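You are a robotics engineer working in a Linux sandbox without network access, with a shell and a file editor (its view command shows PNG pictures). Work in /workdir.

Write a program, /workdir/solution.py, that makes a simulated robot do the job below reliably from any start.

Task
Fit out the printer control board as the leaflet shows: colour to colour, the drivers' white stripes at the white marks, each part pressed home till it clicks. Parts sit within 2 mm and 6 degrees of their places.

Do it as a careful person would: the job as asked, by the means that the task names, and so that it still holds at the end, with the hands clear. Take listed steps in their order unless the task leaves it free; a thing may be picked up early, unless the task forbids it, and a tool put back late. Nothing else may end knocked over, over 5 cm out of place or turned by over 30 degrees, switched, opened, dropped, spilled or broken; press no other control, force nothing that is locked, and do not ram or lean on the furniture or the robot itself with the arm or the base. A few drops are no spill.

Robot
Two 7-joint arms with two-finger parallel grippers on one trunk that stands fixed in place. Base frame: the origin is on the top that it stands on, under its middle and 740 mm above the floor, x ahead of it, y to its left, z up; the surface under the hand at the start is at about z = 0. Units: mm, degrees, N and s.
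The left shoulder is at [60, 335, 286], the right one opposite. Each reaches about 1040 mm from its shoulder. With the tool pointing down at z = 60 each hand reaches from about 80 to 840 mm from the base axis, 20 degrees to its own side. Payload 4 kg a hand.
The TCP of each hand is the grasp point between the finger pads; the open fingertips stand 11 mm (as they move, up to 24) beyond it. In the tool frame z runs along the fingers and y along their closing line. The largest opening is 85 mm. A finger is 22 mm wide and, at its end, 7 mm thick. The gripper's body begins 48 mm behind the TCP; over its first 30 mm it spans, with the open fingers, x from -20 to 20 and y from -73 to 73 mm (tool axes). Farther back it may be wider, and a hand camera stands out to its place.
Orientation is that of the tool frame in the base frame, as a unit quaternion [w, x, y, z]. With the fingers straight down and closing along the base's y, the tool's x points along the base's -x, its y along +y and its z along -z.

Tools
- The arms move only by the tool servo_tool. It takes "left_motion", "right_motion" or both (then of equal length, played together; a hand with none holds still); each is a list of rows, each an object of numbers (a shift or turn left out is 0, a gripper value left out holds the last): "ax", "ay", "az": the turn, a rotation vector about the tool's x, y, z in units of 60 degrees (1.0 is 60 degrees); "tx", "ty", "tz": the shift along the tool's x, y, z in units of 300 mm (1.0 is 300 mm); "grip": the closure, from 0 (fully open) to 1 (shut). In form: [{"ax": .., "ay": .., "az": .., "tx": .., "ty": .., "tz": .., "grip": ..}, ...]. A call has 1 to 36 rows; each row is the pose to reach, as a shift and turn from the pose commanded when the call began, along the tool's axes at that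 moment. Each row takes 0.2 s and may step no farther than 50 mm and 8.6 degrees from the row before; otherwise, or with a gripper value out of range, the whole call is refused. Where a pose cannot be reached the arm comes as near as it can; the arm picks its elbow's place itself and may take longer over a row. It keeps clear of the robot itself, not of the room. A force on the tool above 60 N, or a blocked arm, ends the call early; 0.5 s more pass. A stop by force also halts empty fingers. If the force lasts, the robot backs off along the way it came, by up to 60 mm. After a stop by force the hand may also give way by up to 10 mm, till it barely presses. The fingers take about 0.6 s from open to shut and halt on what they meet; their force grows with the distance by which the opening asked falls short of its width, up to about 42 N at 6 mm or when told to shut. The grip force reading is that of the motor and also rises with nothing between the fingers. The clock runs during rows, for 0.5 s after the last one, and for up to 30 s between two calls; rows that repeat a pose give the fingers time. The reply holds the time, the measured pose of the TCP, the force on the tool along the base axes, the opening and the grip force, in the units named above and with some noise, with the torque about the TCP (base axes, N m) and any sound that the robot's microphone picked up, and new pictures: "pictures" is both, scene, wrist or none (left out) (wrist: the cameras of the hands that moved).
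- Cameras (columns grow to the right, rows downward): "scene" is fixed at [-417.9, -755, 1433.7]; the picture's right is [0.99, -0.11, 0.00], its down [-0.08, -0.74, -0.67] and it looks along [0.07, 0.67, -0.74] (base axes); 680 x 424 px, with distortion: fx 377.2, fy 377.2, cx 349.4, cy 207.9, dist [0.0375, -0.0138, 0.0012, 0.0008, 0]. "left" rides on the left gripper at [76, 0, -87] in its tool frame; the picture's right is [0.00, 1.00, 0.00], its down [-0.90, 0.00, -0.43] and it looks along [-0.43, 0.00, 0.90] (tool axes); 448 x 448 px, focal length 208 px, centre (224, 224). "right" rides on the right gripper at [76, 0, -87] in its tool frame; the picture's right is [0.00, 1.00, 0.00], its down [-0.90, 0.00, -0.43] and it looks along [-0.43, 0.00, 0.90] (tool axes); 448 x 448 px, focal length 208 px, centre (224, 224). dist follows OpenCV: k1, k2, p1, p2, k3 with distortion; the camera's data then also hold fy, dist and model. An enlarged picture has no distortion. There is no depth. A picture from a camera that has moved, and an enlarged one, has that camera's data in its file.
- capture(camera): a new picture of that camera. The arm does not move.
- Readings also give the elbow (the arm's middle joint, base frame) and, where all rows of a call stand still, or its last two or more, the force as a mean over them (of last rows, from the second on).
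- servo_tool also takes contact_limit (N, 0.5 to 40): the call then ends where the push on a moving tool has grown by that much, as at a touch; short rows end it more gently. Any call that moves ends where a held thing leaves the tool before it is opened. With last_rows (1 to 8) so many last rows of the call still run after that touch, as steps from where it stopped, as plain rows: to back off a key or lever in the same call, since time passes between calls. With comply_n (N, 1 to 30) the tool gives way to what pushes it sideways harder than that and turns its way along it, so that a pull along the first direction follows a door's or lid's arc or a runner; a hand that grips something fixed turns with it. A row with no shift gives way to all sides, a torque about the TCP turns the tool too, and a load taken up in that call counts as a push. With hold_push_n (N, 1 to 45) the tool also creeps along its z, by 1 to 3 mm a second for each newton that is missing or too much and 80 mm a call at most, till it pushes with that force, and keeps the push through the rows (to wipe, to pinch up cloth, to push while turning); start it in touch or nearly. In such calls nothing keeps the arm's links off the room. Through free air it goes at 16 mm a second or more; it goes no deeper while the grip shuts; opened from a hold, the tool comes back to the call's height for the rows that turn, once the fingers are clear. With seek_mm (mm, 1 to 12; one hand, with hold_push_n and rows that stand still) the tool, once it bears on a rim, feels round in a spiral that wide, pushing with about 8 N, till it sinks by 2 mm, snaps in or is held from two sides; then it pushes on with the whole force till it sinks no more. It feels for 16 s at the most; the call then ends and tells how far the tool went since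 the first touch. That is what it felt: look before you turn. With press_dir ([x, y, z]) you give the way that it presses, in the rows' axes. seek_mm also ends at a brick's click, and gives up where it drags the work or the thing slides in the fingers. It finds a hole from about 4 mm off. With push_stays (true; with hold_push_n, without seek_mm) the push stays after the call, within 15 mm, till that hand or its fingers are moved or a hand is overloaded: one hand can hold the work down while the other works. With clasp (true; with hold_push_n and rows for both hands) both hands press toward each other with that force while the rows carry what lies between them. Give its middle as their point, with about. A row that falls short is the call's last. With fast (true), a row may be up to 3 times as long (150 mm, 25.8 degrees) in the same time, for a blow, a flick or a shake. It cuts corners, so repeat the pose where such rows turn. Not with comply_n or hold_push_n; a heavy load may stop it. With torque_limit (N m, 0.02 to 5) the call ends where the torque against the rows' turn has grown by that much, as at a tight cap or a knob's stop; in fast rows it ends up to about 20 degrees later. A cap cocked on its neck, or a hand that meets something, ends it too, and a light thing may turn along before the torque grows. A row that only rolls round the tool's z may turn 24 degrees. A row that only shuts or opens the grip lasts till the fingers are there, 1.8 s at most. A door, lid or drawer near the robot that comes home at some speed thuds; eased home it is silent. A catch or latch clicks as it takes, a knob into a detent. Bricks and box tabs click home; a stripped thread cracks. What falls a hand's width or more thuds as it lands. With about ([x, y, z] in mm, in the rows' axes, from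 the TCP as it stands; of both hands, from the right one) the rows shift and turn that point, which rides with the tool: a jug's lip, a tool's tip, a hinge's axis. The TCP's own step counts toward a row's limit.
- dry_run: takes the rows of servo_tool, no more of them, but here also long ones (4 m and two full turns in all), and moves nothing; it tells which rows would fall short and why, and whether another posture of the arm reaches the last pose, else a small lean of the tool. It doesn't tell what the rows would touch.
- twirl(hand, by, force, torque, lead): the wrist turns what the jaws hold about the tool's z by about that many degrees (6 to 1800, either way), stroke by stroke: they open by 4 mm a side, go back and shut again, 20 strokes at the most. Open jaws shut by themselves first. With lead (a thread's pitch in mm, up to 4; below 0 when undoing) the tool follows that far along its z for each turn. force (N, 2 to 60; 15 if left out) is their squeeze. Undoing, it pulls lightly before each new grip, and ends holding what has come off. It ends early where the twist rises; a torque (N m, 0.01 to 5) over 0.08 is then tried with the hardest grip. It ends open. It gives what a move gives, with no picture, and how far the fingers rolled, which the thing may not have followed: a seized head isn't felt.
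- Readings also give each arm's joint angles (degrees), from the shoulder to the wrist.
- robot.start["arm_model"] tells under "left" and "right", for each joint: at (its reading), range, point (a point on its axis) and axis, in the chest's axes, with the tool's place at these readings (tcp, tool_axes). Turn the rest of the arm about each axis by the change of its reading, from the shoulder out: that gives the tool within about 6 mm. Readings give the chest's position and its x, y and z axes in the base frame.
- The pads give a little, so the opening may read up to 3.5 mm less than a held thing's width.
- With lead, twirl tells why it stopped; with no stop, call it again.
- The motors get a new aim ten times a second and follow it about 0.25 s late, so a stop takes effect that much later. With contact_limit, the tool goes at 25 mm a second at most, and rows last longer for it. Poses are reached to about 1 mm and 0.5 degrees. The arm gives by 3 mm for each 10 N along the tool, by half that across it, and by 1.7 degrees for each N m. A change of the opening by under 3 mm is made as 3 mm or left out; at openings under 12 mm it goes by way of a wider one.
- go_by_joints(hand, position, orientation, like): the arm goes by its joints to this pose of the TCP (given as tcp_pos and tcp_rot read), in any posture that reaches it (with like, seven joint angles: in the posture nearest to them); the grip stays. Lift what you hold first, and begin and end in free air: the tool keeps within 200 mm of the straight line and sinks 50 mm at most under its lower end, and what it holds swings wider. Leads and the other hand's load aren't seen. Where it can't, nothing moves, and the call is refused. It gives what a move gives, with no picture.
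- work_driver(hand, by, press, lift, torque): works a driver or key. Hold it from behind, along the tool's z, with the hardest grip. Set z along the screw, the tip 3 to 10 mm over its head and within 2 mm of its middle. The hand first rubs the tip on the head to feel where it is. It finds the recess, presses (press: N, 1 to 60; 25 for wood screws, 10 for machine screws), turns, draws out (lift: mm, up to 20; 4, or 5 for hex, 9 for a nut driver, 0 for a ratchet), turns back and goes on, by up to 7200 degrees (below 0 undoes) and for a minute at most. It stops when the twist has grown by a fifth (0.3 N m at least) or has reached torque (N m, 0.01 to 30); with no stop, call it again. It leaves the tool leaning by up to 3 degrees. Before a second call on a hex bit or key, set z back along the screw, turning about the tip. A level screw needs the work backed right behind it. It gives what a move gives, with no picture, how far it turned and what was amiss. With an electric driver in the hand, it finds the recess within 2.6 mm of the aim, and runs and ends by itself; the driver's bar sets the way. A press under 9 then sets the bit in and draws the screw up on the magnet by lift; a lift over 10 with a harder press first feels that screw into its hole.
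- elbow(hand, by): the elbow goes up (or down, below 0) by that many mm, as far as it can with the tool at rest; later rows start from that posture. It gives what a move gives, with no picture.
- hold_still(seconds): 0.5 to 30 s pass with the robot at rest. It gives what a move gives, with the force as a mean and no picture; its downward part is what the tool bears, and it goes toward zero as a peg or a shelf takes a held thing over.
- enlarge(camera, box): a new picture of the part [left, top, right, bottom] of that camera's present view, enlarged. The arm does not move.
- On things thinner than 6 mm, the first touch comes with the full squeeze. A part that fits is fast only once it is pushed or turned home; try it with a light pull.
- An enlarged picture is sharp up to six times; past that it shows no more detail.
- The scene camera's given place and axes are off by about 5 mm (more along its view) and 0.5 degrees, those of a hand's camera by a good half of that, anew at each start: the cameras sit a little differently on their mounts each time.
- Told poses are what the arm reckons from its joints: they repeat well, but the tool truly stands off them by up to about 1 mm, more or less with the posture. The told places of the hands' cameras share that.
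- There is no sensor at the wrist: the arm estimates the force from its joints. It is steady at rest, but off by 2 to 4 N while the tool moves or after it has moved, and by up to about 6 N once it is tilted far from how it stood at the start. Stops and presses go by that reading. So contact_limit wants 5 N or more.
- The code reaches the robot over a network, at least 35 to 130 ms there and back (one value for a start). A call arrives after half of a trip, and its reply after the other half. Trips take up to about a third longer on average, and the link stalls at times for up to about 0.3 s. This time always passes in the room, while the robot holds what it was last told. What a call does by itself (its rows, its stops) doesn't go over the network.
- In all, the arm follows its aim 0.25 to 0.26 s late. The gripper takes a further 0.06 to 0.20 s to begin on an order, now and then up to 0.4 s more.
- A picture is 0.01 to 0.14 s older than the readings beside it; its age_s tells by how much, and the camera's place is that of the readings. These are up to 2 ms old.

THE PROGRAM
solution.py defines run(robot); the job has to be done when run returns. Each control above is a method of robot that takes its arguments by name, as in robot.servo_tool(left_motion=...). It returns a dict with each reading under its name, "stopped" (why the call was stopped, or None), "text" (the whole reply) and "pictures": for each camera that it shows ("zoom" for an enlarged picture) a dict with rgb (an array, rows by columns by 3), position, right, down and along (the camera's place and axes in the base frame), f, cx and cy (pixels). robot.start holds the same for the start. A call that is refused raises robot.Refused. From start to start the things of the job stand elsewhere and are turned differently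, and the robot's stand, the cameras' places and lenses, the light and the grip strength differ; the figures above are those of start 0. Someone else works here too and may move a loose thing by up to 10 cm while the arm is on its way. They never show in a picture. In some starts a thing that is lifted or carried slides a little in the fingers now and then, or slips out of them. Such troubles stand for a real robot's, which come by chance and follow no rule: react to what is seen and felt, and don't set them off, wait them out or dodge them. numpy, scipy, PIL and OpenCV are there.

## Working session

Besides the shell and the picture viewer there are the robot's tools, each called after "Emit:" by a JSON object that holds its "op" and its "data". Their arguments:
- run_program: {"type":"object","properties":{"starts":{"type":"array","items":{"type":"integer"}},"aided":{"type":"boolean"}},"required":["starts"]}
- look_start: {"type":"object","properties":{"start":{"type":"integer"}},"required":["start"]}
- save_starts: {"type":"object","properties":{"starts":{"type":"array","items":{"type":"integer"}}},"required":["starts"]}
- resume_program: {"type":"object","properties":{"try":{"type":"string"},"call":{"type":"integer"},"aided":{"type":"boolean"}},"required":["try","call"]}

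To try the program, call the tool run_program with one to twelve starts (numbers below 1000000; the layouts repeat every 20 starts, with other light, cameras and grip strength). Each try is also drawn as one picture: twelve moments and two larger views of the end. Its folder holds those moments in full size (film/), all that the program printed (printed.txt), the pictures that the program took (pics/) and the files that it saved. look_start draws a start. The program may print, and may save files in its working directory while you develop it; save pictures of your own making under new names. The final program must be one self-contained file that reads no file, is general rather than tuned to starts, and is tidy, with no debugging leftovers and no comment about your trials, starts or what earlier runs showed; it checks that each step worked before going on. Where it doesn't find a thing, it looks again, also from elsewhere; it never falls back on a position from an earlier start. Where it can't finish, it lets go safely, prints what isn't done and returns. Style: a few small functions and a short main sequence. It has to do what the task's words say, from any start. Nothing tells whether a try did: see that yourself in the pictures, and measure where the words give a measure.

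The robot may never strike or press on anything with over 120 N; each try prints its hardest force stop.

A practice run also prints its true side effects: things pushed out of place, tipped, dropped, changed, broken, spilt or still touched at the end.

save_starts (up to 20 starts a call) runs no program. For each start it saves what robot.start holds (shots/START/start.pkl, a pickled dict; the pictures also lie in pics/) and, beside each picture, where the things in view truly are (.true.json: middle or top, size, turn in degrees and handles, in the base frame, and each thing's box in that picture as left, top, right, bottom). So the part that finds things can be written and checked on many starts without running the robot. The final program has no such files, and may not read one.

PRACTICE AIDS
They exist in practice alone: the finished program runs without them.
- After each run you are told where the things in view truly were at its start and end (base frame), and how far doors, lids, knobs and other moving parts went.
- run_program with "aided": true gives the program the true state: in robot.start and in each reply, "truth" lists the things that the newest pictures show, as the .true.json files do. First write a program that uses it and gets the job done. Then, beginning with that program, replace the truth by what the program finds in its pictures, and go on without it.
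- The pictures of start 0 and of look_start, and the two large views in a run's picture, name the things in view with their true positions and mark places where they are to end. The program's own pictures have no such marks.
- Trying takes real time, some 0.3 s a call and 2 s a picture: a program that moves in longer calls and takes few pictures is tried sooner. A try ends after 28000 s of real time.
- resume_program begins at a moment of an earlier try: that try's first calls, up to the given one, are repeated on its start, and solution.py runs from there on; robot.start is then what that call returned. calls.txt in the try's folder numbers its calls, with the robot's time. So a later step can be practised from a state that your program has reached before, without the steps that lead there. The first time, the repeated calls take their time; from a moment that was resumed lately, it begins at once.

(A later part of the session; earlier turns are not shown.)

Emit:
{"op": "run_program", "data": {"starts": [43,45,47,48,50,51,52,54,56,59], "aided": true}}

```text
start 43: the program ran to its end; ended at 1275 s after 922 calls; force stops 0; side effects: none; picture: runs/027_start43/film.png
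truly, at the start (base frame, mm): printer control board middle [264.0, -210.0, 25.0], turned -92.0 degrees; green heat sink middle [324.0, 43.0, 14.0], turned 7.0 degrees; blue heat sink middle [371.0, 3.0, 14.0], turned -82.0 degrees; yellow heat sink middle [387.0, -48.0, 14.0], turned -17.0 degrees; blue fuse middle [321.0, -482.0, 11.0], turned -142.0 degrees; fan bridge middle [382.0, -501.0, 14.0], turned -85.0 degrees; control board leaflet middle [569.0, -225.0, 133.0], turned -97.0 degrees; fuse parts board middle [308.0, -445.0, 8.0], turned -90.0 degrees; driver parts board middle [298.0, 9.0, 8.0], turned -91.0 degrees
truly, at the end (base frame, mm): printer control board middle [264.0, -211.0, 25.0], turned -93.0 degrees; red stepper driver middle [294.0, -171.0, 22.0], turned -93.0 degrees; green stepper driver middle [292.0, -199.0, 22.0], turned -93.0 degrees; blue stepper driver middle [291.0, -226.0, 22.0], turned -93.0 degrees; yellow stepper driver middle [290.0, -254.0, 22.0], turned -93.0 degrees; red heat sink middle [293.0, -170.0, 33.0], turned 177.0 degrees; green heat sink middle [291.0, -198.0, 33.0], turned -3.0 degrees; blue heat sink middle [290.0, -226.0, 33.0], turned -3.0 degrees; yellow heat sink middle [289.0, -254.0, 33.0], turned 177.0 degrees; red fuse middle [233.0, -214.0, 27.0], turned 87.0 degrees; blue fuse middle [232.0, -240.0, 26.0], turned -93.0 degrees; green terminal block middle [237.0, -146.0, 26.0], turned -93.0 degrees; orange terminal block middle [235.0, -182.0, 26.0], turned -93.0 degrees; radio module middle [230.0, -274.0, 24.0], turned -92.0 degrees; fan bridge middle [292.0, -212.0, 47.0], turned -93.0 degrees; teal t-shirt middle [225.0, 327.0, 44.0], its own corners (two of the hem, then the upper outer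 ends) [[234.0, 233.0, 4.0], [206.0, 337.0, 2.0], [354.0, 246.0, 12.0], [166.0, 258.0, 1.0]], the middle of its top edge [258.0, 437.0, 5.0], 12% lying open
setbacks 3 refused 0 snaps 14 gave up 0 END t 1275.4 real 2352

start 45: the program ran to its end; ended at 1449 s after 1007 calls; force stops 0; side effects: none; picture: runs/027_start45/film.png
truly, at the start (base frame, mm): printer control board middle [291.0, 34.0, 25.0], turned -91.0 degrees; green stepper driver middle [233.0, 215.0, 13.0], turned -90.0 degrees; blue stepper driver middle [283.0, 295.0, 13.0], turned -90.0 degrees; yellow stepper driver middle [283.0, 215.0, 13.0], turned -90.0 degrees; red heat sink middle [405.0, 277.0, 14.0], turned -25.0 degrees; green heat sink middle [395.0, 248.0, 14.0], turned -90.0 degrees; blue heat sink middle [381.0, 330.0, 14.0], turned 57.0 degrees; yellow heat sink middle [258.0, 330.0, 14.0], turned -157.0 degrees; red fuse middle [286.0, -176.0, 11.0], turned -104.0 degrees; blue fuse middle [322.0, -172.0, 11.0], turned -119.0 degrees; green terminal block middle [255.0, -161.0, 15.0], turned -99.0 degrees; orange terminal block middle [202.0, -130.0, 15.0], turned -120.0 degrees; radio module middle [283.0, -252.0, 15.0], turned -69.0 degrees; fan bridge middle [398.0, -181.0, 14.0], turned -100.0 degrees; control board leaflet middle [576.0, 0.0, 133.0], turned -93.0 degrees; driver parts board middle [308.0, 255.0, 8.0], turned -90.0 degrees
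truly, at the end (base frame, mm): printer control board middle [291.0, 34.0, 25.0], turned -91.0 degrees; red stepper driver middle [319.0, 76.0, 22.0], turned -91.0 degrees; green stepper driver middle [319.0, 48.0, 22.0], turned -91.0 degrees; blue stepper driver middle [319.0, 20.0, 22.0], turned -91.0 degrees; yellow stepper driver middle [318.0, -8.0, 22.0], turned -91.0 degrees; red heat sink middle [318.0, 76.0, 33.0], turned 179.0 degrees; green heat sink middle [318.0, 48.0, 33.0], turned 179.0 degrees; blue heat sink middle [318.0, 20.0, 33.0], turned 179.0 degrees; yellow heat sink middle [317.0, -8.0, 33.0], turned -90.0 degrees; red fuse middle [261.0, 30.0, 27.0], turned -91.0 degrees; blue fuse middle [260.0, 4.0, 30.0], turned -91.0 degrees; green terminal block middle [262.0, 98.0, 26.0], turned -91.0 degrees; orange terminal block middle [261.0, 62.0, 26.0], turned -90.0 degrees; radio module middle [260.0, -29.0, 24.0], turned -91.0 degrees; fan bridge middle [319.0, 34.0, 47.0], turned -90.0 degrees; teal t-shirt middle [225.0, 577.0, 44.0], its own corners (two of the hem, then the upper outer ends) [[234.0, 483.0, 4.0], [206.0, 587.0, 2.0], [354.0, 496.0, 12.0], [166.0, 508.0, 1.0]], the middle of its top edge [258.0, 687.0, 5.0], 12% lying open
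setbacks 7 refused 0 snaps 14 gave up 1 END t 1449.3 real 2877

start 47: the program ran to its end; ended at 1094 s after 834 calls; force stops 0; side effects: none; picture: runs/027_start47/film.png
truly, at the start (base frame, mm): printer control board middle [284.0, -281.0, 25.0], turned -171.0 degrees; red heat sink middle [379.0, -96.0, 14.0], turned 110.0 degrees; blue heat sink middle [342.0, -36.0, 14.0], turned -27.0 degrees; yellow heat sink middle [323.0, -86.0, 14.0], turned -99.0 degrees; blue fuse middle [238.0, -555.0, 19.0], turned -90.0 degrees; green terminal block middle [302.0, -470.0, 15.0], turned -153.0 degrees; orange terminal block middle [202.0, -440.0, 15.0], turned 162.0 degrees; radio module middle [295.0, -555.0, 15.0], turned 124.0 degrees; fan bridge middle [383.0, -571.0, 14.0], turned 89.0 degrees; control board leaflet middle [573.0, -225.0, 133.0], turned -83.0 degrees; fuse parts board middle [308.0, -495.0, 8.0], turned -90.0 degrees; driver parts board middle [305.0, -40.0, 8.0], turned -87.0 degrees
truly, at the end (base frame, mm): printer control board middle [284.0, -281.0, 25.0], turned -171.0 degrees; red stepper driver middle [330.0, -302.0, 22.0], turned -171.0 degrees; red heat sink middle [330.0, -301.0, 33.0], turned 100.0 degrees; red fuse middle [275.0, -252.0, 26.0], turned 9.0 degrees; blue fuse middle [249.0, -256.0, 26.0], turned 9.0 degrees; green terminal block middle [342.0, -241.0, 26.0], turned -170.0 degrees; orange terminal block middle [306.0, -247.0, 26.0], turned -170.0 degrees; radio module middle [216.0, -262.0, 24.0], turned -171.0 degrees; fan bridge middle [288.0, -309.0, 47.0], turned -170.0 degrees; teal t-shirt middle [225.0, 277.0, 44.0], its own corners (two of the hem, then the upper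 outer ends) [[234.0, 183.0, 4.0], [206.0, 287.0, 2.0], [354.0, 196.0, 12.0], [166.0, 208.0, 1.0]], the middle of its top edge [258.0, 387.0, 5.0], 12% lying open
setbacks 0 refused 0 snaps 15 gave up 0 END t 1093.5 real 2105

start 48: the program ran to its end; ended at 1041 s after 830 calls; force stops 0; side effects: none; picture: runs/027_start48/film.png
truly, at the start (base frame, mm): printer control board middle [276.0, 33.0, 25.0], turned -91.0 degrees; red stepper driver middle [233.0, 295.0, 13.0], turned -90.0 degrees; green stepper driver middle [233.0, 215.0, 13.0], turned -90.0 degrees; blue stepper driver middle [283.0, 295.0, 13.0], turned -90.0 degrees; yellow stepper driver middle [283.0, 215.0, 13.0], turned -90.0 degrees; red heat sink middle [233.0, 325.0, 14.0], turned 101.0 degrees; green heat sink middle [342.0, 237.0, 14.0], turned 33.0 degrees; blue heat sink middle [388.0, 304.0, 14.0], turned -177.0 degrees; yellow heat sink middle [404.0, 265.0, 14.0], turned 83.0 degrees; red fuse middle [240.0, -220.0, 11.0], turned -73.0 degrees; blue fuse middle [328.0, -157.0, 11.0], turned 42.0 degrees; green terminal block middle [274.0, -203.0, 15.0], turned -76.0 degrees; orange terminal block middle [277.0, -169.0, 19.0], turned -94.0 degrees; radio module middle [268.0, -273.0, 15.0], turned 34.0 degrees; fan bridge middle [383.0, -248.0, 14.0], turned -105.0 degrees; control board leaflet middle [548.0, 117.0, 133.0], turned -91.0 degrees
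truly, at the end (base frame, mm): printer control board middle [276.0, 33.0, 25.0], turned -91.0 degrees; red stepper driver middle [305.0, 74.0, 22.0], turned -91.0 degrees; green stepper driver middle [305.0, 46.0, 22.0], turned -91.0 degrees; blue stepper driver middle [304.0, 18.0, 22.0], turned -91.0 degrees; yellow stepper driver middle [304.0, -10.0, 22.0], turned -91.0 degrees; red heat sink middle [304.0, 74.0, 33.0], turned 89.0 degrees; green heat sink middle [304.0, 46.0, 33.0], turned 89.0 degrees; blue heat sink middle [303.0, 18.0, 33.0], turned -1.0 degrees; yellow heat sink middle [303.0, -10.0, 33.0], turned -90.0 degrees; red fuse middle [246.0, 29.0, 26.0], turned 89.0 degrees; blue fuse middle [246.0, 3.0, 27.0], turned -91.0 degrees; green terminal block middle [247.0, 97.0, 26.0], turned -90.0 degrees; orange terminal block middle [247.0, 61.0, 26.0], turned -91.0 degrees; radio module middle [246.0, -31.0, 24.0], turned -91.0 degrees; fan bridge middle [304.0, 32.0, 47.0], turned 89.0 degrees; teal t-shirt middle [225.0, 577.0, 44.0], its own corners (two of the hem, then the upper outer ends) [[234.0, 483.0, 4.0], [206.0, 587.0, 2.0], [354.0, 496.0, 12.0], [166.0, 508.0, 1.0]], the middle of its top edge [258.0, 687.0, 5.0], 12% lying open
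setbacks 2 refused 0 snaps 14 gave up 0 END t 1041.2 real 2058

start 50: the program ran to its end; ended at 1531 s after 1016 calls; force stops 0; side effects: none; picture: runs/027_start50/film.png
truly, at the start (base frame, mm): printer control board middle [285.0, 36.0, 25.0], turned 13.0 degrees; red stepper driver middle [233.0, 295.0, 13.0], turned -90.0 degrees; green stepper driver middle [233.0, 215.0, 13.0], turned -90.0 degrees; blue stepper driver middle [283.0, 295.0, 13.0], turned -90.0 degrees; yellow stepper driver middle [283.0, 215.0, 13.0], turned -90.0 degrees; red heat sink middle [404.0, 285.0, 14.0], turned -48.0 degrees; green heat sink middle [376.0, 179.0, 14.0], turned -42.0 degrees; blue heat sink middle [379.0, 328.0, 14.0], turned -5.0 degrees; yellow heat sink middle [319.0, 272.0, 14.0], turned 84.0 degrees; red fuse middle [291.0, -203.0, 11.0], turned -154.0 degrees; blue fuse middle [347.0, -125.0, 11.0], turned -128.0 degrees; green terminal block middle [209.0, -164.0, 15.0], turned 89.0 degrees; orange terminal block middle [207.0, -208.0, 15.0], turned 154.0 degrees; radio module middle [290.0, -235.0, 17.0], turned -90.0 degrees; fan bridge middle [374.0, -239.0, 14.0], turned 76.0 degrees; control board leaflet middle [552.0, 135.0, 133.0], turned -95.0 degrees
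truly, at the end (base frame, mm): printer control board middle [285.0, 36.0, 25.0], turned 13.0 degrees; red stepper driver middle [238.0, 54.0, 22.0], turned 13.0 degrees; blue stepper driver middle [292.0, 66.0, 22.0], turned 13.0 degrees; yellow stepper driver middle [320.0, 73.0, 22.0], turned 13.0 degrees; yellow heat sink middle [320.0, 72.0, 33.0], turned 13.0 degrees; red fuse middle [296.0, 7.0, 26.0], turned -167.0 degrees; blue fuse middle [321.0, 13.0, 26.0], turned 13.0 degrees; green terminal block middle [229.0, -8.0, 26.0], turned 13.0 degrees; orange terminal block middle [265.0, 0.0, 26.0], turned 13.0 degrees; radio module middle [354.0, 21.0, 24.0], turned -167.0 degrees; fan bridge middle [279.0, 63.0, 47.0], turned 13.0 degrees; teal t-shirt middle [225.0, 577.0, 44.0], its own corners (two of the hem, then the upper outer ends) [[234.0, 483.0, 4.0], [206.0, 587.0, 2.0], [354.0, 496.0, 12.0], [166.0, 508.0, 1.0]], the middle of its top edge [258.0, 687.0, 5.0], 12% lying open
setbacks 4 refused 0 snaps 14 gave up 0 END t 1531.0 real 3103

start 51: the program ran to its end; ended at 1045 s after 803 calls; force stops 0; side effects: none; picture: runs/027_start51/film.png
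truly, at the start (base frame, mm): printer control board middle [270.0, 36.0, 25.0], turned 26.0 degrees; red stepper driver middle [233.0, 295.0, 13.0], turned -90.0 degrees; green stepper driver middle [233.0, 215.0, 13.0], turned -90.0 degrees; blue stepper driver middle [283.0, 295.0, 13.0], turned -90.0 degrees; yellow stepper driver middle [283.0, 215.0, 13.0], turned -90.0 degrees; red heat sink middle [375.0, 334.0, 14.0], turned 146.0 degrees; green heat sink middle [376.0, 273.0, 14.0], turned -50.0 degrees; blue heat sink middle [301.0, 332.0, 14.0], turned 78.0 degrees; yellow heat sink middle [363.0, 216.0, 14.0], turned -135.0 degrees; blue fuse middle [300.0, -272.0, 11.0], turned -106.0 degrees; green terminal block middle [319.0, -168.0, 15.0], turned 71.0 degrees; orange terminal block middle [254.0, -164.0, 15.0], turned -140.0 degrees; radio module middle [288.0, -231.0, 17.0], turned -93.0 degrees; fan bridge middle [368.0, -195.0, 14.0], turned -93.0 degrees; control board leaflet middle [578.0, -41.0, 133.0], turned -88.0 degrees; fuse parts board middle [308.0, -192.0, 8.0], turned -93.0 degrees
truly, at the end (base frame, mm): printer control board middle [270.0, 36.0, 25.0], turned 26.0 degrees; red stepper driver middle [220.0, 42.0, 22.0], turned 27.0 degrees; green stepper driver middle [245.0, 55.0, 22.0], turned 26.0 degrees; blue stepper driver middle [270.0, 67.0, 22.0], turned 26.0 degrees; yellow stepper driver middle [295.0, 80.0, 22.0], turned 26.0 degrees; red heat sink middle [220.0, 41.0, 33.0], turned 26.0 degrees; green heat sink middle [245.0, 54.0, 33.0], turned -64.0 degrees; blue heat sink middle [271.0, 66.0, 33.0], turned -64.0 degrees; yellow heat sink middle [296.0, 79.0, 33.0], turned 116.0 degrees; red fuse middle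 [287.0, 11.0, 26.0], turned 26.0 degrees; blue fuse middle [310.0, 22.0, 26.0], turned 26.0 degrees; green terminal block middle [226.0, -20.0, 26.0], turned 26.0 degrees; orange terminal block middle [258.0, -4.0, 26.0], turned 26.0 degrees; radio module middle [341.0, 38.0, 24.0], turned -154.0 degrees; fan bridge middle [258.0, 61.0, 47.0], turned 26.0 degrees; teal t-shirt middle [225.0, 577.0, 44.0], its own corners (two of the hem, then the upper outer ends) [[234.0, 483.0, 4.0], [206.0, 587.0, 2.0], [354.0, 496.0, 12.0], [166.0, 508.0, 1.0]], the middle of its top edge [258.0, 687.0, 5.0], 12% lying open
setbacks 0 refused 0 snaps 14 gave up 0 END t 1045.3 real 2095

start 52: the program ran to its end; ended at 1323 s after 990 calls; force stops 0; side effects: none; picture: runs/027_start52/film.png
truly, at the start (base frame, mm): printer control board middle [276.0, 16.0, 25.0], turned -2.0 degrees; red stepper driver middle [233.0, 295.0, 13.0], turned -90.0 degrees; green stepper driver middle [233.0, 215.0, 13.0], turned -90.0 degrees; blue stepper driver middle [283.0, 295.0, 13.0], turned -90.0 degrees; yellow stepper driver middle [283.0, 215.0, 13.0], turned -90.0 degrees; red heat sink middle [253.0, 330.0, 14.0], turned 139.0 degrees; green heat sink middle [380.0, 208.0, 14.0], turned -176.0 degrees; blue heat sink middle [339.0, 270.0, 14.0], turned -161.0 degrees; yellow heat sink middle [396.0, 265.0, 14.0], turned 47.0 degrees; red fuse middle [293.0, -111.0, 11.0], turned 77.0 degrees; blue fuse middle [231.0, -272.0, 11.0], turned -144.0 degrees; green terminal block middle [301.0, -202.0, 15.0], turned -114.0 degrees; orange terminal block middle [232.0, -177.0, 15.0], turned -137.0 degrees; radio module middle [318.0, -264.0, 15.0],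 turned -26.0 degrees; fan bridge middle [368.0, -195.0, 14.0], turned -90.0 degrees; control board leaflet middle [600.0, -45.0, 133.0], turned -91.0 degrees
truly, at the end (base frame, mm): printer control board middle [276.0, 16.0, 25.0], turned -2.0 degrees; red stepper driver middle [235.0, 45.0, 22.0], turned -2.0 degrees; green stepper driver middle [263.0, 44.0, 22.0], turned -2.0 degrees; blue stepper driver middle [291.0, 43.0, 22.0], turned -1.0 degrees; yellow stepper driver middle [319.0, 42.0, 22.0], turned -2.0 degrees; red heat sink middle [235.0, 44.0, 33.0], turned -91.0 degrees; green heat sink middle [263.0, 43.0, 33.0], turned 89.0 degrees; blue heat sink middle [291.0, 42.0, 33.0], turned 89.0 degrees; yellow heat sink middle [319.0, 41.0, 33.0], turned -2.0 degrees; red fuse middle [279.0, -14.0, 26.0], turned -2.0 degrees; blue fuse middle [305.0, -15.0, 26.0], turned -2.0 degrees; green terminal block middle [211.0, -13.0, 26.0], turned -1.0 degrees; orange terminal block middle [247.0, -14.0, 26.0], turned -1.0 degrees; radio module middle [308.0, -190.0, 15.0], turned 94.0 degrees; fan bridge middle [277.0, 44.0, 47.0], turned 178.0 degrees; teal t-shirt middle [225.0, 577.0, 44.0], its own corners (two of the hem, then the upper outer ends) [[234.0, 483.0, 4.0], [206.0, 587.0, 2.0], [354.0, 496.0, 12.0], [166.0, 508.0, 1.0]], the middle of its top edge [258.0, 687.0, 5.0], 12% lying open
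setbacks 10 refused 0 snaps 13 gave up 1 END t 1323.3 real 2448

start 54: the program ran to its end; ended at 1009 s after 758 calls; force stops 0; side effects: none; picture: runs/027_start54/film.png
truly, at the start (base frame, mm): printer control board middle [290.0, -143.0, 25.0], turned -17.0 degrees; red stepper driver middle [233.0, 145.0, 13.0], turned -90.0 degrees; green stepper driver middle [233.0, 65.0, 13.0], turned -90.0 degrees; blue stepper driver middle [283.0, 145.0, 13.0], turned -90.0 degrees; yellow stepper driver middle [283.0, 65.0, 13.0], turned -90.0 degrees; red heat sink middle [406.0, 113.0, 14.0], turned -122.0 degrees; green heat sink middle [324.0, 51.0, 14.0], turned 116.0 degrees; blue heat sink middle [398.0, 65.0, 14.0], turned -86.0 degrees; yellow heat sink middle [402.0, 182.0, 14.0], turned 69.0 degrees; red fuse middle [281.0, -355.0, 11.0], turned 130.0 degrees; blue fuse middle [323.0, -290.0, 11.0], turned 102.0 degrees; green terminal block middle [207.0, -270.0, 15.0], turned 49.0 degrees; orange terminal block middle [289.0, -279.0, 15.0], turned -106.0 degrees; radio module middle [290.0, -385.0, 17.0], turned -90.0 degrees; fan bridge middle [368.0, -345.0, 14.0], turned -90.0 degrees; control board leaflet middle [568.0, -137.0, 133.0], turned -99.0 degrees
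truly, at the end (base frame, mm): printer control board middle [290.0, -143.0, 25.0], turned -17.0 degrees; red stepper driver middle [258.0, -104.0, 22.0], turned -16.0 degrees; green stepper driver middle [285.0, -112.0, 22.0], turned -17.0 degrees; blue stepper driver middle [311.0, -120.0, 22.0], turned -16.0 degrees; yellow stepper driver middle [338.0, -128.0, 22.0], turned -16.0 degrees; red heat sink middle [258.0, -105.0, 33.0], turned 164.0 degrees; green heat sink middle [284.0, -113.0, 33.0], turned -16.0 degrees; blue heat sink middle [311.0, -121.0, 33.0], turned -106.0 degrees; yellow heat sink middle [338.0, -129.0, 33.0], turned -16.0 degrees; red fuse middle [285.0, -173.0, 26.0], turned -17.0 degrees; blue fuse middle [310.0, -180.0, 27.0], turned -17.0 degrees; green terminal block middle [220.0, -153.0, 26.0], turned -17.0 degrees; orange terminal block middle [255.0, -164.0, 26.0], turned -17.0 degrees; radio module middle [343.0, -190.0, 24.0], turned -16.0 degrees; fan bridge middle [298.0, -116.0, 47.0], turned 163.0 degrees; teal t-shirt middle [225.0, 427.0, 44.0], its own corners (two of the hem, then the upper outer ends) [[234.0, 333.0, 4.0], [206.0, 437.0, 2.0], [354.0, 346.0, 12.0], [166.0, 358.0, 1.0]], the middle of its top edge [258.0, 537.0, 5.0], 12% lying open
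setbacks 0 refused 0 snaps 14 gave up 0 END t 1009.0 real 1938

start 56: the program ran to its end; ended at 1256 s after 953 calls; force stops 0; side effects: none; picture: runs/027_start56/film.png
truly, at the start (base frame, mm): printer control board middle [284.0, -274.0, 25.0], turned -97.0 degrees; red stepper driver middle [241.0, 24.0, 13.0], turned -102.0 degrees; green stepper driver middle [225.0, -54.0, 13.0], turned -102.0 degrees; blue stepper driver middle [290.0, 14.0, 13.0], turned -102.0 degrees; yellow stepper driver middle [274.0, -64.0, 13.0], turned -102.0 degrees; red heat sink middle [355.0, -63.0, 14.0], turned -43.0 degrees; green heat sink middle [361.0, 28.0, 14.0], turned -150.0 degrees; blue heat sink middle [346.0, -9.0, 14.0], turned 81.0 degrees; yellow heat sink middle [359.0, -120.0, 14.0], turned -121.0 degrees; red fuse middle [261.0, -481.0, 11.0], turned 87.0 degrees; blue fuse middle [324.0, -558.0, 11.0], turned 177.0 degrees; green terminal block middle [233.0, -450.0, 19.0], turned -90.0 degrees; orange terminal block middle [318.0, -431.0, 15.0], turned 64.0 degrees; radio module middle [290.0, -535.0, 17.0], turned -90.0 degrees; fan bridge middle [368.0, -495.0, 14.0], turned -90.0 degrees; control board leaflet middle [555.0, -132.0, 133.0], turned -93.0 degrees
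truly, at the end (base frame, mm): printer control board middle [284.0, -274.0, 25.0], turned -97.0 degrees; yellow stepper driver middle [306.0, -319.0, 22.0], turned -97.0 degrees; yellow heat sink middle [305.0, -319.0, 33.0], turned 83.0 degrees; red fuse middle [254.0, -275.0, 26.0], turned 83.0 degrees; blue fuse middle [251.0, -300.0, 26.0], turned -97.0 degrees; green terminal block middle [262.0, -207.0, 26.0], turned -97.0 degrees; orange terminal block middle [257.0, -243.0, 26.0], turned -97.0 degrees; radio module middle [246.0, -334.0, 25.0], turned 82.0 degrees; fan bridge middle [312.0, -278.0, 47.0], turned 83.0 degrees; teal t-shirt middle [225.0, 277.0, 44.0], its own corners (two of the hem, then the upper outer ends) [[234.0, 183.0, 4.0], [206.0, 287.0, 2.0], [354.0, 196.0, 12.0], [166.0, 208.0, 1.0]], the middle of its top edge [258.0, 387.0, 5.0], 12% lying open
setbacks 2 refused 0 snaps 14 gave up 0 END t 1256.4 real 2336

start 59: the program ran to its end; ended at 1220 s after 884 calls; force stops 0; side effects: none; picture: runs/027_start59/film.png
truly, at the start (base frame, mm): printer control board middle [277.0, -168.0, 25.0], turned -92.0 degrees; red stepper driver middle [233.0, 95.0, 13.0], turned -90.0 degrees; green stepper driver middle [233.0, 15.0, 13.0], turned -90.0 degrees; blue stepper driver middle [283.0, 95.0, 13.0], turned -90.0 degrees; yellow stepper driver middle [283.0, 15.0, 13.0], turned -90.0 degrees; red heat sink middle [405.0, 104.0, 14.0], turned -167.0 degrees; green heat sink middle [354.0, 1.0, 14.0], turned 83.0 degrees; blue heat sink middle [355.0, 56.0, 14.0], turned 63.0 degrees; yellow heat sink middle [234.0, 129.0, 14.0], turned -63.0 degrees; red fuse middle [198.0, -356.0, 11.0], turned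 -170.0 degrees; blue fuse middle [324.0, -335.0, 11.0], turned -79.0 degrees; green terminal block middle [244.0, -313.0, 15.0], turned 1.0 degrees; orange terminal block middle [269.0, -368.0, 15.0], turned 26.0 degrees; radio module middle [290.0, -435.0, 17.0], turned -90.0 degrees; fan bridge middle [361.0, -433.0, 14.0], turned -93.0 degrees; fuse parts board middle [308.0, -395.0, 8.0], turned -90.0 degrees
truly, at the end (base frame, mm): printer control board middle [277.0, -168.0, 25.0], turned -92.0 degrees; red stepper driver middle [306.0, -126.0, 22.0], turned -92.0 degrees; green stepper driver middle [305.0, -154.0, 22.0], turned -92.0 degrees; blue stepper driver middle [304.0, -182.0, 22.0], turned -92.0 degrees; yellow stepper driver middle [303.0, -210.0, 22.0], turned -92.0 degrees; red heat sink middle [305.0, -126.0, 33.0], turned -92.0 degrees; green heat sink middle [304.0, -154.0, 33.0], turned -92.0 degrees; blue heat sink middle [303.0, -182.0, 33.0], turned -2.0 degrees; yellow heat sink middle [302.0, -210.0, 33.0], turned -92.0 degrees; red fuse middle [247.0, -171.0, 27.0], turned 88.0 degrees; blue fuse middle [246.0, -197.0, 27.0], turned -92.0 degrees; green terminal block middle [249.0, -103.0, 26.0], turned -92.0 degrees; orange terminal block middle [248.0, -139.0, 26.0], turned -92.0 degrees; radio module middle [245.0, -230.0, 24.0], turned 88.0 degrees; fan bridge middle [305.0, -168.0, 47.0], turned -92.0 degrees; teal t-shirt middle [225.0, 377.0, 44.0], its own corners (two of the hem, then the upper outer ends) [[234.0, 283.0, 4.0], [206.0, 387.0, 2.0], [354.0, 296.0, 12.0], [166.0, 308.0, 1.0]], the middle of its top edge [258.0, 487.0, 5.0], 12% lying open
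setbacks 4 refused 0 snaps 14 gave up 0 END t 1220.3 real 2474
```

```bash
cd /workdir; grep "SETBACK\|GAVE\|STOPPED\|HANG\|pop\|DRAGGED\|NO WAY" runs/027_start*/log.txt | cut -c10-200
```

```text
start43/log.txt:    STOPPED stopped in row 8 (left hand): the held thing left the tool; the commanded pose is now the measured one t 474.1
start43/log.txt:SETBACK the left arm was stopped on its way t 474.1
start43/log.txt:SETBACK the red heatsink slipped out t 474.1
start43/log.txt:SETBACK the fingers have no room at the red fuse t 745.3
start43/log.txt: plan NO WAY 22s
start45/log.txt:    HEARD pop t 300.8
start45/log.txt: plan NO WAY 12s
start45/log.txt: plan NO WAY 18s
start45/log.txt:  DRAGGED to [ 330.65 -221.64   12.  ]
start45/log.txt:    STOPPED stopped in row 1 (right hand): the held thing left the tool; the commanded pose is now the measured one t 721.5
start45/log.txt:SETBACK the red fuse slipped out t 724.9
start45/log.txt:SETBACK the red fuse is not in its place t 728.1
start45/log.txt:    STOPPED stopped in row 5 (left hand): the held thing left the tool; the commanded pose is now the measured one t 796.2
start45/log.txt:SETBACK the left arm was stopped on its way t 796.2
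start45/log.txt:SETBACK the red fuse is not in its place t 827.5
start45/log.txt:SETBACK the red fuse is not where it was t 860.0
start45/log.txt:GAVE UP red fuse
start45/log.txt:    STOPPED stopped in row 9 (left hand): the held thing left the tool; the commanded pose is now the measured one t 1212.0
start45/log.txt:SETBACK the left arm was stopped on its way t 1212.0
start45/log.txt:SETBACK the purple radio module slipped out t 1212.0
start47/log.txt:    HEARD pop t 167.8
start48/log.txt:    STOPPED stopped in row 4 (left hand): the held thing left the tool; the commanded pose is now the measured one t 934.0
start48/log.txt:SETBACK the teal fan bridge slipped out t 936.6
start48/log.txt:SETBACK the teal fan bridge is not in its place t 939.0
start50/log.txt:    STOPPED stopped in row 19 (right hand): the held thing left the tool; the commanded pose is now the measured one t 757.3
start50/log.txt:SETBACK the right arm was stopped on its way t 757.3
start50/log.txt:SETBACK the red fuse slipped out t 757.3
start50/log.txt:    STOPPED stopped in row 3 (left hand): the held thing left the tool; the commanded pose is now the measured one t 1035.6
start50/log.txt:SETBACK the blue fuse is not in its place t 1085.2
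start50/log.txt:SETBACK the blue fuse is not where it was t 1117.3
start52/log.txt:    STOPPED stopped in row 3 (left hand): the held thing left the tool; the commanded pose is now the measured one t 948.4
start52/log.txt:SETBACK the purple radio module slipped out t 954.6
start52/log.txt:SETBACK the purple radio module is not in its place t 956.3
start52/log.txt:SETBACK the fingers missed the purple radio module t 1056.1
start52/log.txt:SETBACK the fingers missed the purple radio module t 1082.5
start52/log.txt:SETBACK the fingers have no room at the purple radio module t 1095.1
start52/log.txt:SETBACK the fingers missed the purple radio module t 1123.2
start52/log.txt:SETBACK the fingers missed the purple radio module t 1149.7
start52/log.txt:SETBACK the fingers missed the purple radio module t 1176.0
start52/log.txt:    STOPPED stopped in row 5 (right hand): the held thing left the tool; the commanded pose is now the measured one t 1208.1
start52/log.txt:SETBACK the right arm was stopped on its way t 1208.1
start52/log.txt:SETBACK the purple radio module slipped out t 1208.1
start52/log.txt:GAVE UP purple radio module
start56/log.txt:SETBACK the fingers have no room at the red driver t 131.9
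start56/log.txt:SETBACK the yellow heatsink is not in its place t 620.3
start59/log.txt:SETBACK the fingers missed the blue fuse t 725.7
start59/log.txt:SETBACK the blue fuse is not where it was t 769.7
start59/log.txt:SETBACK the green terminal block is not where it was t 914.1
start59/log.txt:SETBACK the orange terminal block lies the other way round t 1049.1
```

```bash
cd /workdir; L=runs/027_start52/log.txt; n=$(grep -n "purple radio" $L | sed -n 1p | cut -d: -f1); grep -n "==\|FIT" $L | tail -5; awk '/== *purple|purple radio module *$/{f=1} f' $L | head -5; a=$(grep -n "t 948.4" $L | head -1 | cut -d: -f1); b=$(grep -n "GAVE UP" $L | cut -d: -f1); sed -n "$((a-28)),${b}p" $L | cut -c1-210
```

```text
282:== blue fuse t 648.5 real 1509
304:== green terminal block t 706.5 real 1604
333:== orange terminal block t 808.5 real 1728
362:== purple radio module t 920.1 real 1878
442:== teal fan bridge t 1258.0 real 2327
== purple radio module t 920.1 real 1878
 plan left  final cost 0.20 axis 1 open+10 touch 0 start [ 318. -264.   35.  154.    0.    0.] goal [339. -16.  44.  -1.   0.   0.] 0s
  swing right [ -7. 250. 450. 180.] True [  89.   31.   41.  120.  -32.   40. -118.]
  swing left [-67. 480. 260. 220.] True [-23.  -8.   1.  88.   0. 100.  -1.]
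  locate 054_loc_purple_radio_module [ 3.7  0.8  0.   0.   0.  -1.8] match 0.69 like 0.80 twin 0.80
PLAY FAILED left [ 301.1  -190.22   46.     29.91    0.11   -0.03    0.  ] [ 300.8  -190.1    42.6    29.91    0.14    0.08    0.  ] [ 56.3  52.7 -16.4  77.   16.3  52.6  73.6] [ 0.3  1.  -0.1]
 plan right final cost 3.52 axis 0 open+10 touch 0 start [ 322. -178.   35. -150.    0.  -50.] goal [248.   6.  44.  89.   0.  40.] 6s
  swing left [ 25. 250. 450. 180.] True [ 56.  49. -18.  75.  15.  58.  74.]
  swing right [ 31. 330. 260. 179.] True [ -6.  -8.   3.  88.   0. 100.   1.]
  locate 050_loc_orange_terminal_block [-1.1  0.   0.5  0.  -0.1  0. ] match 0.70 like 0.80 twin 0.72
        TRUE [ 0.3 -0.3  0.5] yaw 120 tilt 90/90
  lower 0.1 [ 0.2 -0.1] 
  picked w 15.1 of 15.2
  held [0.4 0.  0.3] [0.  0.9 0. ] match 0.50 w 15.1
        TRUE [-0.6 -0.1  1.2] yaw -1 tilt 1/1
  board 051_aim True [-0.2  0.3  0.  -0.1] match 0.77
  lower 0.4 [-0.2  0.2] 
  held [-0.2  0.  -0.1] [ 0.  -1.1  0. ] match 0.49 w 15.1
        TRUE [-1.  -0.4  1.2] yaw -1 tilt 1/1
  board 052_aim True [ 0.2 -0.1 -0.1  0. ] match 0.79
  push 11 from 3.2 [ 1. -0.  1.] to 2.7 [-0. -1. 12.]  w 15.1
    HEARD snap t 912.8
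  push 28 from 2.7 [-0. -1. 12.] to 1.8 [-0. -1. 15.] clicked w 15.1
  board  True [ 0.1 -0.2  0.2  0. ] match 0.64
  way round 053_way_orange_terminal_block False 0.37 0.25
== purple radio module t 920.1 real 1878
 plan left  final cost 0.20 axis 1 open+10 touch 0 start [ 318. -264.   35.  154.    0.    0.] goal [339. -16.  44.  -1.   0.   0.] 0s
  swing right [ -7. 250. 450. 180.] True [  89.   31.   41.  120.  -32.   40. -118.]
  swing left [-67. 480. 260. 220.] True [-23.  -8.   1.  88.   0. 100.  -1.]
  locate 054_loc_purple_radio_module [ 3.7  0.8  0.   0.   0.  -1.8] match 0.69 like 0.80 twin 0.80
        TRUE [-0.5 -0.4  0.1] yaw -29 tilt 0/0
  tray [ 0.7 -0.5  0. ]
  lower -0.3 [-0.1  0.7] 
    STOPPED stopped in row 3 (left hand): the held thing left the tool; the commanded pose is now the measured one t 948.4
PLAY FAILED left [ 314.47 -262.61   94.61  151.61   -0.03   -0.01   -0.  ] [ 314.   -262.3    94.1   151.62   -0.11   -0.03   -0.  ] [ 70.2  56.6   8.7  54.7  -7.8  69.1 -34.1] [2.1 1.3 2. ]
  picked w 0.0 of 24.0
SETBACK the purple radio module slipped out t 954.6
  board  True [ 0.1  0.5 -0.4 -0.1] match 0.85
  locate 055_loc_purple_radio_module [-0.3  0.5  0.   0.   0.   0.1] match 0.12 like 0.15 twin 0.15
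        TRUE [   0.2 -259.   -11.5] yaw 152 tilt 180/0
SETBACK the purple radio module is not in its place t 956.3
  swing left [ 25. 250. 450. 180.] True [ 30.  39. -32. 103.  27.  46. 106.]
  swing right [ 53. 434. 260. 236.] True [ -7.  -8.   1.  87.   0. 100.   1.]
identify 56 [(array([339., -16.,  12.]), [2, 2])] 0s missing ['purple radio module']
identify 57 [(array([339., -16.,  12.]), [2, 2])] 0s missing ['purple radio module']
  swing right [ -7. 250. 450. 180.] True [63. 31. -1. 91. 18. 71. 48.]
  swing left [-24. 330. 260. 108.] True [-25.  -8.   0.  87.   0. 100.  -1.]
identify 58 [(array([309., 254.,  12.]), [1, 1])] 0s missing ['purple radio module']
  swing left [ 25. 250. 450. 180.] True [ 16.  21.   7. 108.  -6.  71.  -6.]
  swing right [ 36. 330. 260. 244.] True [ -6.  -8.   2.  87.   0. 100.   1.]
      try purple radio module [ 341. -277.    6.] 0.65
identify 59 [(array([ 305., -193.,   12.]), [2, 2])] 1s missing []
    found purple radio module [ 339.3 -273.9   14.9] up [ 0.  0. -1.] yaw 153
 plan right REST  cost 9.25 axis 1 open+4 touch 1 start [ 358. -283.   34.  -27.    0.   55.] goal [ 296. -170.   33.  -60.    0.  -47.] 13s
  locate 060_loc_purple_radio_module [ 0.  -0.5  0.   0.   0.   0.2] match 0.62 like 0.72 twin 0.72
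        TRUE [-0.1  0.3  0.1] yaw 152 tilt 180/180
  lower 3.4 [-0.2  0.2] stop
SETBACK the fingers missed the purple radio module t 1056.1
 plan right REST  cost 9.70 axis 1 open+4 touch 1 start [ 358. -284.   33.  -27.    0.   60.] goal [ 296. -171.   34.  -60.    0.  -42.] 11s
  locate 061_loc_purple_radio_module [ 0.6 -0.1  0.   0.   0.   0.1] match 0.61 like 0.71 twin 0.71
        TRUE [0.5 0.1 0.1] yaw 152 tilt 180/180
  lower 2.2 [-0.2  0.3] stop
SETBACK the fingers missed the purple radio module t 1082.5
 plan right REST  cost 10.66 axis 1 open+4 touch 1 start [ 358. -284.   33.  -27.    0.   60.] goal [ 296. -171.   34.  -60.    0.  -42.] 10s
  locate 062_loc_purple_radio_module [-0.7  0.3  0.   0.   0.   0. ] match 0.60 like 0.71 twin 0.71
        TRUE [-0.2  0.1  0.1] yaw 152 tilt 180/180
SETBACK the fingers have no room at the purple radio module t 1095.1
 plan right REST  cost 12.25 axis 1 open+4 touch 1 start [ 358. -284.   34.  -27.    0.   55.] goal [ 296. -170.   33.  -60.    0.  -47.] 12s
  locate 063_loc_purple_radio_module [ 0.3 -0.1  0.   0.   0.   0.1] match 0.64 like 0.72 twin 0.72
        TRUE [0.1 0.  0.1] yaw 152 tilt 180/180
  lower 1.4 [-0.1  0.1] stop
SETBACK the fingers missed the purple radio module t 1123.2
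 plan right REST  cost 12.69 axis 1 open+4 touch 1 start [ 358. -284.   33.  -27.    0.   60.] goal [ 296. -171.   34.  -60.    0.  -42.] 11s
  locate 064_loc_purple_radio_module [0.3 0.  0.  0.  0.  0.1] match 0.65 like 0.72 twin 0.72
        TRUE [ 0.3 -0.1  0.1] yaw 152 tilt 180/180
  lower 1.3 [-0.2  0.2] stop
SETBACK the fingers missed the purple radio module t 1149.7
 plan right REST  cost 13.68 axis 1 open+4 touch 1 start [ 358. -284.   33.  -28.    0.   60.] goal [ 296. -171.   34.  -60.    0.  -42.] 10s
  locate 065_loc_purple_radio_module [0.2 0.1 0.  0.  0.  0.6] match 0.70 like 0.74 twin 0.74
        TRUE [ 0.4 -0.3  0.1] yaw 152 tilt 180/180
  lower 1.1 [-0.5  0.1] stop
SETBACK the fingers missed the purple radio module t 1176.0
 plan right REST  cost 0.56 axis 1 open+10 touch 1 start [ 340. -275.   34.  152.    0.   -5.] goal [ 370.  191.   34. -120.    0.   -5.] 12s
  locate 066_loc_purple_radio_module [ 0.1 -0.4  0.   0.   0.  -2.1] match 0.80 like 0.75 twin 0.75
        TRUE [0.7 0.  0.1] yaw 154 tilt 180/180
  lower -1.7 [-0.3 -0.2] 
  picked w 24.0 of 24.0
    STOPPED stopped in row 5 (right hand): the held thing left the tool; the commanded pose is now the measured one t 1208.1
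PLAY FAILED right [ 369.87  191.17   95.59 -120.     -0.     -5.      0.  ] [ 349.3  -128.5    95.2  -178.85    0.41   -4.93    0.  ] [ 40.9  27.4  11.  117.4 -11.   40.6 -21.1] [1.1 1.1 0.5]
SETBACK the right arm was stopped on its way t 1208.1
SETBACK the purple radio module slipped out t 1208.1
      try purple radio module [ 261. -228.    6.] 0.71
      try purple radio module [ 273. -210.   30.] 0.71
identify 67 [(array([ 349., -128.,   12.]), [2, 2])] 2s missing []
    found purple radio module [ 263.3 -225.8   14.9] up [-0.  0. -1.] yaw 91
 plan left  REST  cost 1.04 axis 0 open+10 touch 0 start [ 264. -226.   34. -179.    0.    0.] goal [ 308. -190.   34.  180.    0.    0.] 6s
  swing right [ -7. 250. 450. 180.] True [ 40.  18. -21. 114.  30.  58.  56.]
  swing left [-70. 480. 260. 251.] True [-24.  -8.   0.  87.   0. 100.  -1.]
  locate 068_loc_purple_radio_module [2.  0.3 0.  0.  0.  0.1] match 0.77 like 0.75 twin 0.75
        TRUE [-0.6 -0.3  0.1] yaw 90 tilt 180/180
  tray [-1.6 -0.1 -0.2]
  lower -0.1 [0.3 0. ] 
  picked w 18.0 of 18.0
  lower 0.0 [0.5 0. ] stop
GAVE UP purple radio module
```

```bash
cd /workdir; L=runs/027_start45/log.txt; a=$(grep -n "== red fuse" $L | head -1 | cut -d: -f1); b=$(grep -n "== green terminal" $L | cut -d: -f1); sed -n "${a},${b}p" $L | grep -v "swing\|PLAY FAILED" | cut -c1-190
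```

```text
== red fuse t 587.9 real 1406
 plan NO WAY 12s
      try red fuse [ 286. -174.   14.] 0.77
identify 35 [(array([ 286., -176.,   12.]), [2, 2])] 1s missing []
    found red fuse [ 285.4 -176.4   10.5] up [-1.  0.  0.] yaw 123
 plan NO WAY 18s
  lower -0.6 [ 0.  -0.9] 
  DRAGGED to [ 330.65 -221.64   12.  ]
      try red fuse [ 333. -220.   14.] 0.82
identify 36 [(array([ 331., -222.,   12.]), [2, 2])] 1s missing []
    found red fuse [ 330.8 -221.8   10.5] up [-1. -0.  0.] yaw 46
 plan right final cost 4.60 axis 1 open+10 touch 1 start [ 336. -207.   33. -109.    0.  -45.] goal [261.  53.  42.  89.   0.  45.] 8s
  locate 037_loc_red_fuse [ 0.  -0.1  0.  -0.1  0.   0. ] match 0.77 like 0.79 twin 0.65
        TRUE [ 0.2 -0.2  0.5] yaw 30 tilt 90/90
  lower -0.8 [-0.5 -0.2] 
    MOVED blue fuse [322.0, -172.0, 10.0] 9.0 90 -> [325.0, -173.0, 11.0] -103.0 90 t 708.0 709.2
    MOVED green terminal block [255.0, -161.0, 14.0] -99.0 90 -> [258.0, -163.0, 15.0] -99.0 90 t 708.0 709.2
    MOVED orange terminal block [202.0, -130.0, 14.0] -120.0 90 -> [205.0, -132.0, 15.0] -120.0 90 t 708.0 709.2
    MOVED radio module [283.0, -252.0, 15.0] -69.0 0 -> [286.0, -253.0, 15.0] -69.0 0 t 708.0 709.2
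    MOVED fan bridge [398.0, -181.0, 14.0] -100.0 0 -> [402.0, -183.0, 14.0] -100.0 0 t 708.0 709.2
    MOVED fuse parts board [308.0, -195.0, 8.0] -90.0 0 -> [311.0, -196.0, 8.0] -90.0 0 t 708.0 709.2
  picked w 18.7 of 19.0
  held [0.6 0.1 3. ] [-0.1  1.9  0. ] match 0.58 w 18.7
        TRUE [-0.2 -0.1  0.3] yaw 90 tilt 4/2
  board 038_aim True [ 0.3 -0.2  0.1  0. ] match 0.90
    STOPPED stopped in row 1 (right hand): the held thing left the tool; the commanded pose is now the measured one t 721.5
  lower -0.1 [-0.  0.] 
SETBACK the red fuse slipped out t 724.9
  board  True [-0.3 -0.1 -0.2  0. ] match 0.79
  locate 039_loc_red_fuse [2.5 1.5 0.  0.  0.  0. ] match 0.29 like 0.19 twin 0.16
        TRUE [ -0.1 -12.   -5.3] yaw -74 tilt 180/0
SETBACK the red fuse is not in its place t 728.1
      try red fuse [263.  17.  22.] 0.76
identify 40 [(array([261.,  31.,  12.]), [2, 2])] 1s missing []
    found red fuse [261.9  16.2  24.1] up [ 0. -0. -1.] yaw 106
 plan left  REST  cost 8.16 axis 0 open+10 touch 1 start [ 279.   21.   48. -164.    0.  -50.] goal [368. 214.  35.  90.   0.  40.] 38s
  locate 041_loc_red_fuse [-0.1  0.2  0.   0.   0.   0.5] match 0.74 like 0.80 twin 0.73
        TRUE [-0.1 -0.2 -0.1] yaw -74 tilt 180/180
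  lower -0.7 [ 0.4 -0.1] 
  picked w 4.8 of 5.0
    STOPPED stopped in row 5 (left hand): the held thing left the tool; the commanded pose is now the measured one t 796.2
SETBACK the left arm was stopped on its way t 796.2
  lower -2.7 [ 0.4 -0.2] 
  board  True [-0.5  0.6  0.   0.1] match 0.83
  locate 042_loc_red_fuse [ 0.1 -0.2  0.   0.   0.   0.2] match 0.35 like 0.23 twin 0.20
        TRUE [153.9 -24.9 -26.3] yaw -79 tilt 90/0
  lower -8.0 [-0.2  0. ] 
  push 53 from -1.8 [0. 1. 2.] to -12.3 [-0.  0.  1.]  w 0.0
  board  True [0.1 0.  0.2 0. ] match 0.82
  locate 043_loc_red_fuse [-1.   1.   0.   0.   0.  -0.6] match 0.53 like 0.33 twin 0.40
        TRUE [152.7 -25.8 -23.2] yaw -79 tilt 90/0
  way round 044_way_red_fuse True 0.33 0.40
SETBACK the red fuse is not in its place t 827.5
 plan left  REST  cost 3.84 axis 0 open+10 touch 1 start [249.  32.  50.  -1.   0. -30.] goal [ 319.  245.   31. -120.    0.   60.] 27s
  locate 045_loc_red_fuse [-0.2  5.7  0.   0.   0.  -0.7] match 0.46 like 0.33 twin 0.20
        TRUE [158.3 -26.1 -29.7] yaw -79 tilt 90/180
SETBACK the red fuse is not where it was t 860.0
      try red fuse [414.  10.   6.] 0.86
      try red fuse [394.   8.  22.] 0.86
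identify 46 [(array([262.,  32.,  12.]), [3, 3])] 2s missing []
    found red fuse [415.5   6.8   2.5] up [-1.  0. -0.] yaw -152
 plan left  REST  cost 1.27 axis 1 open+10 touch 1 start [417.   9.  25.  53.   0.   0.] goal [368. 194.  33.  90.   0.   0.] 16s
  locate 047_loc_red_fuse [ 0.  -0.1  0.2  0.2  0.   0. ] match 0.62 like 0.78 twin 0.67
        TRUE [-0.8 -0.9  0.5] yaw -79 tilt 90/90
  lower -1.4 [-0.1  0.1] 
  picked w 19.2 of 19.0
  lower 0.0 [-0.  0.] stop
 plan left  final cost 4.65 axis 1 open+10 touch 1 start [368. 206.  33. -90.   0. -45.] goal [261.   8.  42. -91.   0.  45.] 6s
  locate 048_loc_red_fuse [ 0.  -0.4  0.3 -0.7  0.   0. ] match 0.63 like 0.74 twin 0.62
        TRUE [-0.1 -0.6  0.5] yaw -90 tilt 90/90
  lower -0.9 [ 0.3 -0.2] 
  picked w 18.7 of 19.0
  held [ 0.  -0.3  0. ] [-0.1 -0.9 -0.1] match 0.67 w 18.7
        TRUE [-0.3 -0.5  0.2] yaw -91 tilt 0/1
  board 049_aim True [ 0.   0.2 -0.1  0. ] match 0.89
  lower -0.3 [0.  0.2] 
  held [-0.1  0.   0. ] [-0.1 -0.5  0. ] match 0.68 w 18.7
        TRUE [-0.9 -0.4 -0.5] yaw -91 tilt 1/1
  board 050_aim True [-0.1  0.   0.2  0. ] match 0.84
  push 11 from 5.8 [-0.  1.  1.] to 4.4 [-0.  0. 12.]  w 18.7
    HEARD snap t 952.1
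  push 28 from 4.3 [-0.  0. 12.] to 1.2 [ 0.  1. 11.] clicked w 18.7
GAVE UP red fuse
== blue fuse t 956.5 real 2025
 plan left  final cost 4.20 axis 1 open+10 touch 1 start [ 331. -157.   32. -122.    0.  -50.] goal [261. -17.  43. -91.   0.  40.] 7s
  locate 051_loc_blue_fuse [ 0.  -3.7  1.4  0.2  0.   0. ] match 0.80 like 0.83 twin 0.69
        TRUE [-0.6 -0.5  0.5] yaw -119 tilt 90/90
  lower -1.2 [ 0.5 -0.2] 
  picked w 18.7 of 19.0
  held [-0.1  0.   0. ] [ 0.1 -1.2 -0.1] match 0.51 w 18.7
        TRUE [-1.1 -0.7  0.3] yaw -90 tilt 0/1
  board 052_aim True [ 0.   0.1 -0.1  0. ] match 0.85
  lower -0.2 [-0.4 -0.4] 
  held [-0.2  0.1 -0.1] [ 0.  -1.3  0. ] match 0.59 w 18.7
        TRUE [-0.6 -0.9  0. ] yaw -90 tilt 1/1
  board 053_aim True [0.1 0.  0.  0. ] match 0.79
  push 11 from 4.6 [1. 1. 0.] to 4.6 [1. 1. 0.] clicked w 18.7
  push 28 from 4.6 [1. 1. 0.] to 4.6 [1. 1. 0.] clicked w 18.7
  board  True [-0.2 -0.1  0.1  0. ] match 0.79
== green terminal block t 998.9 real 2104
```

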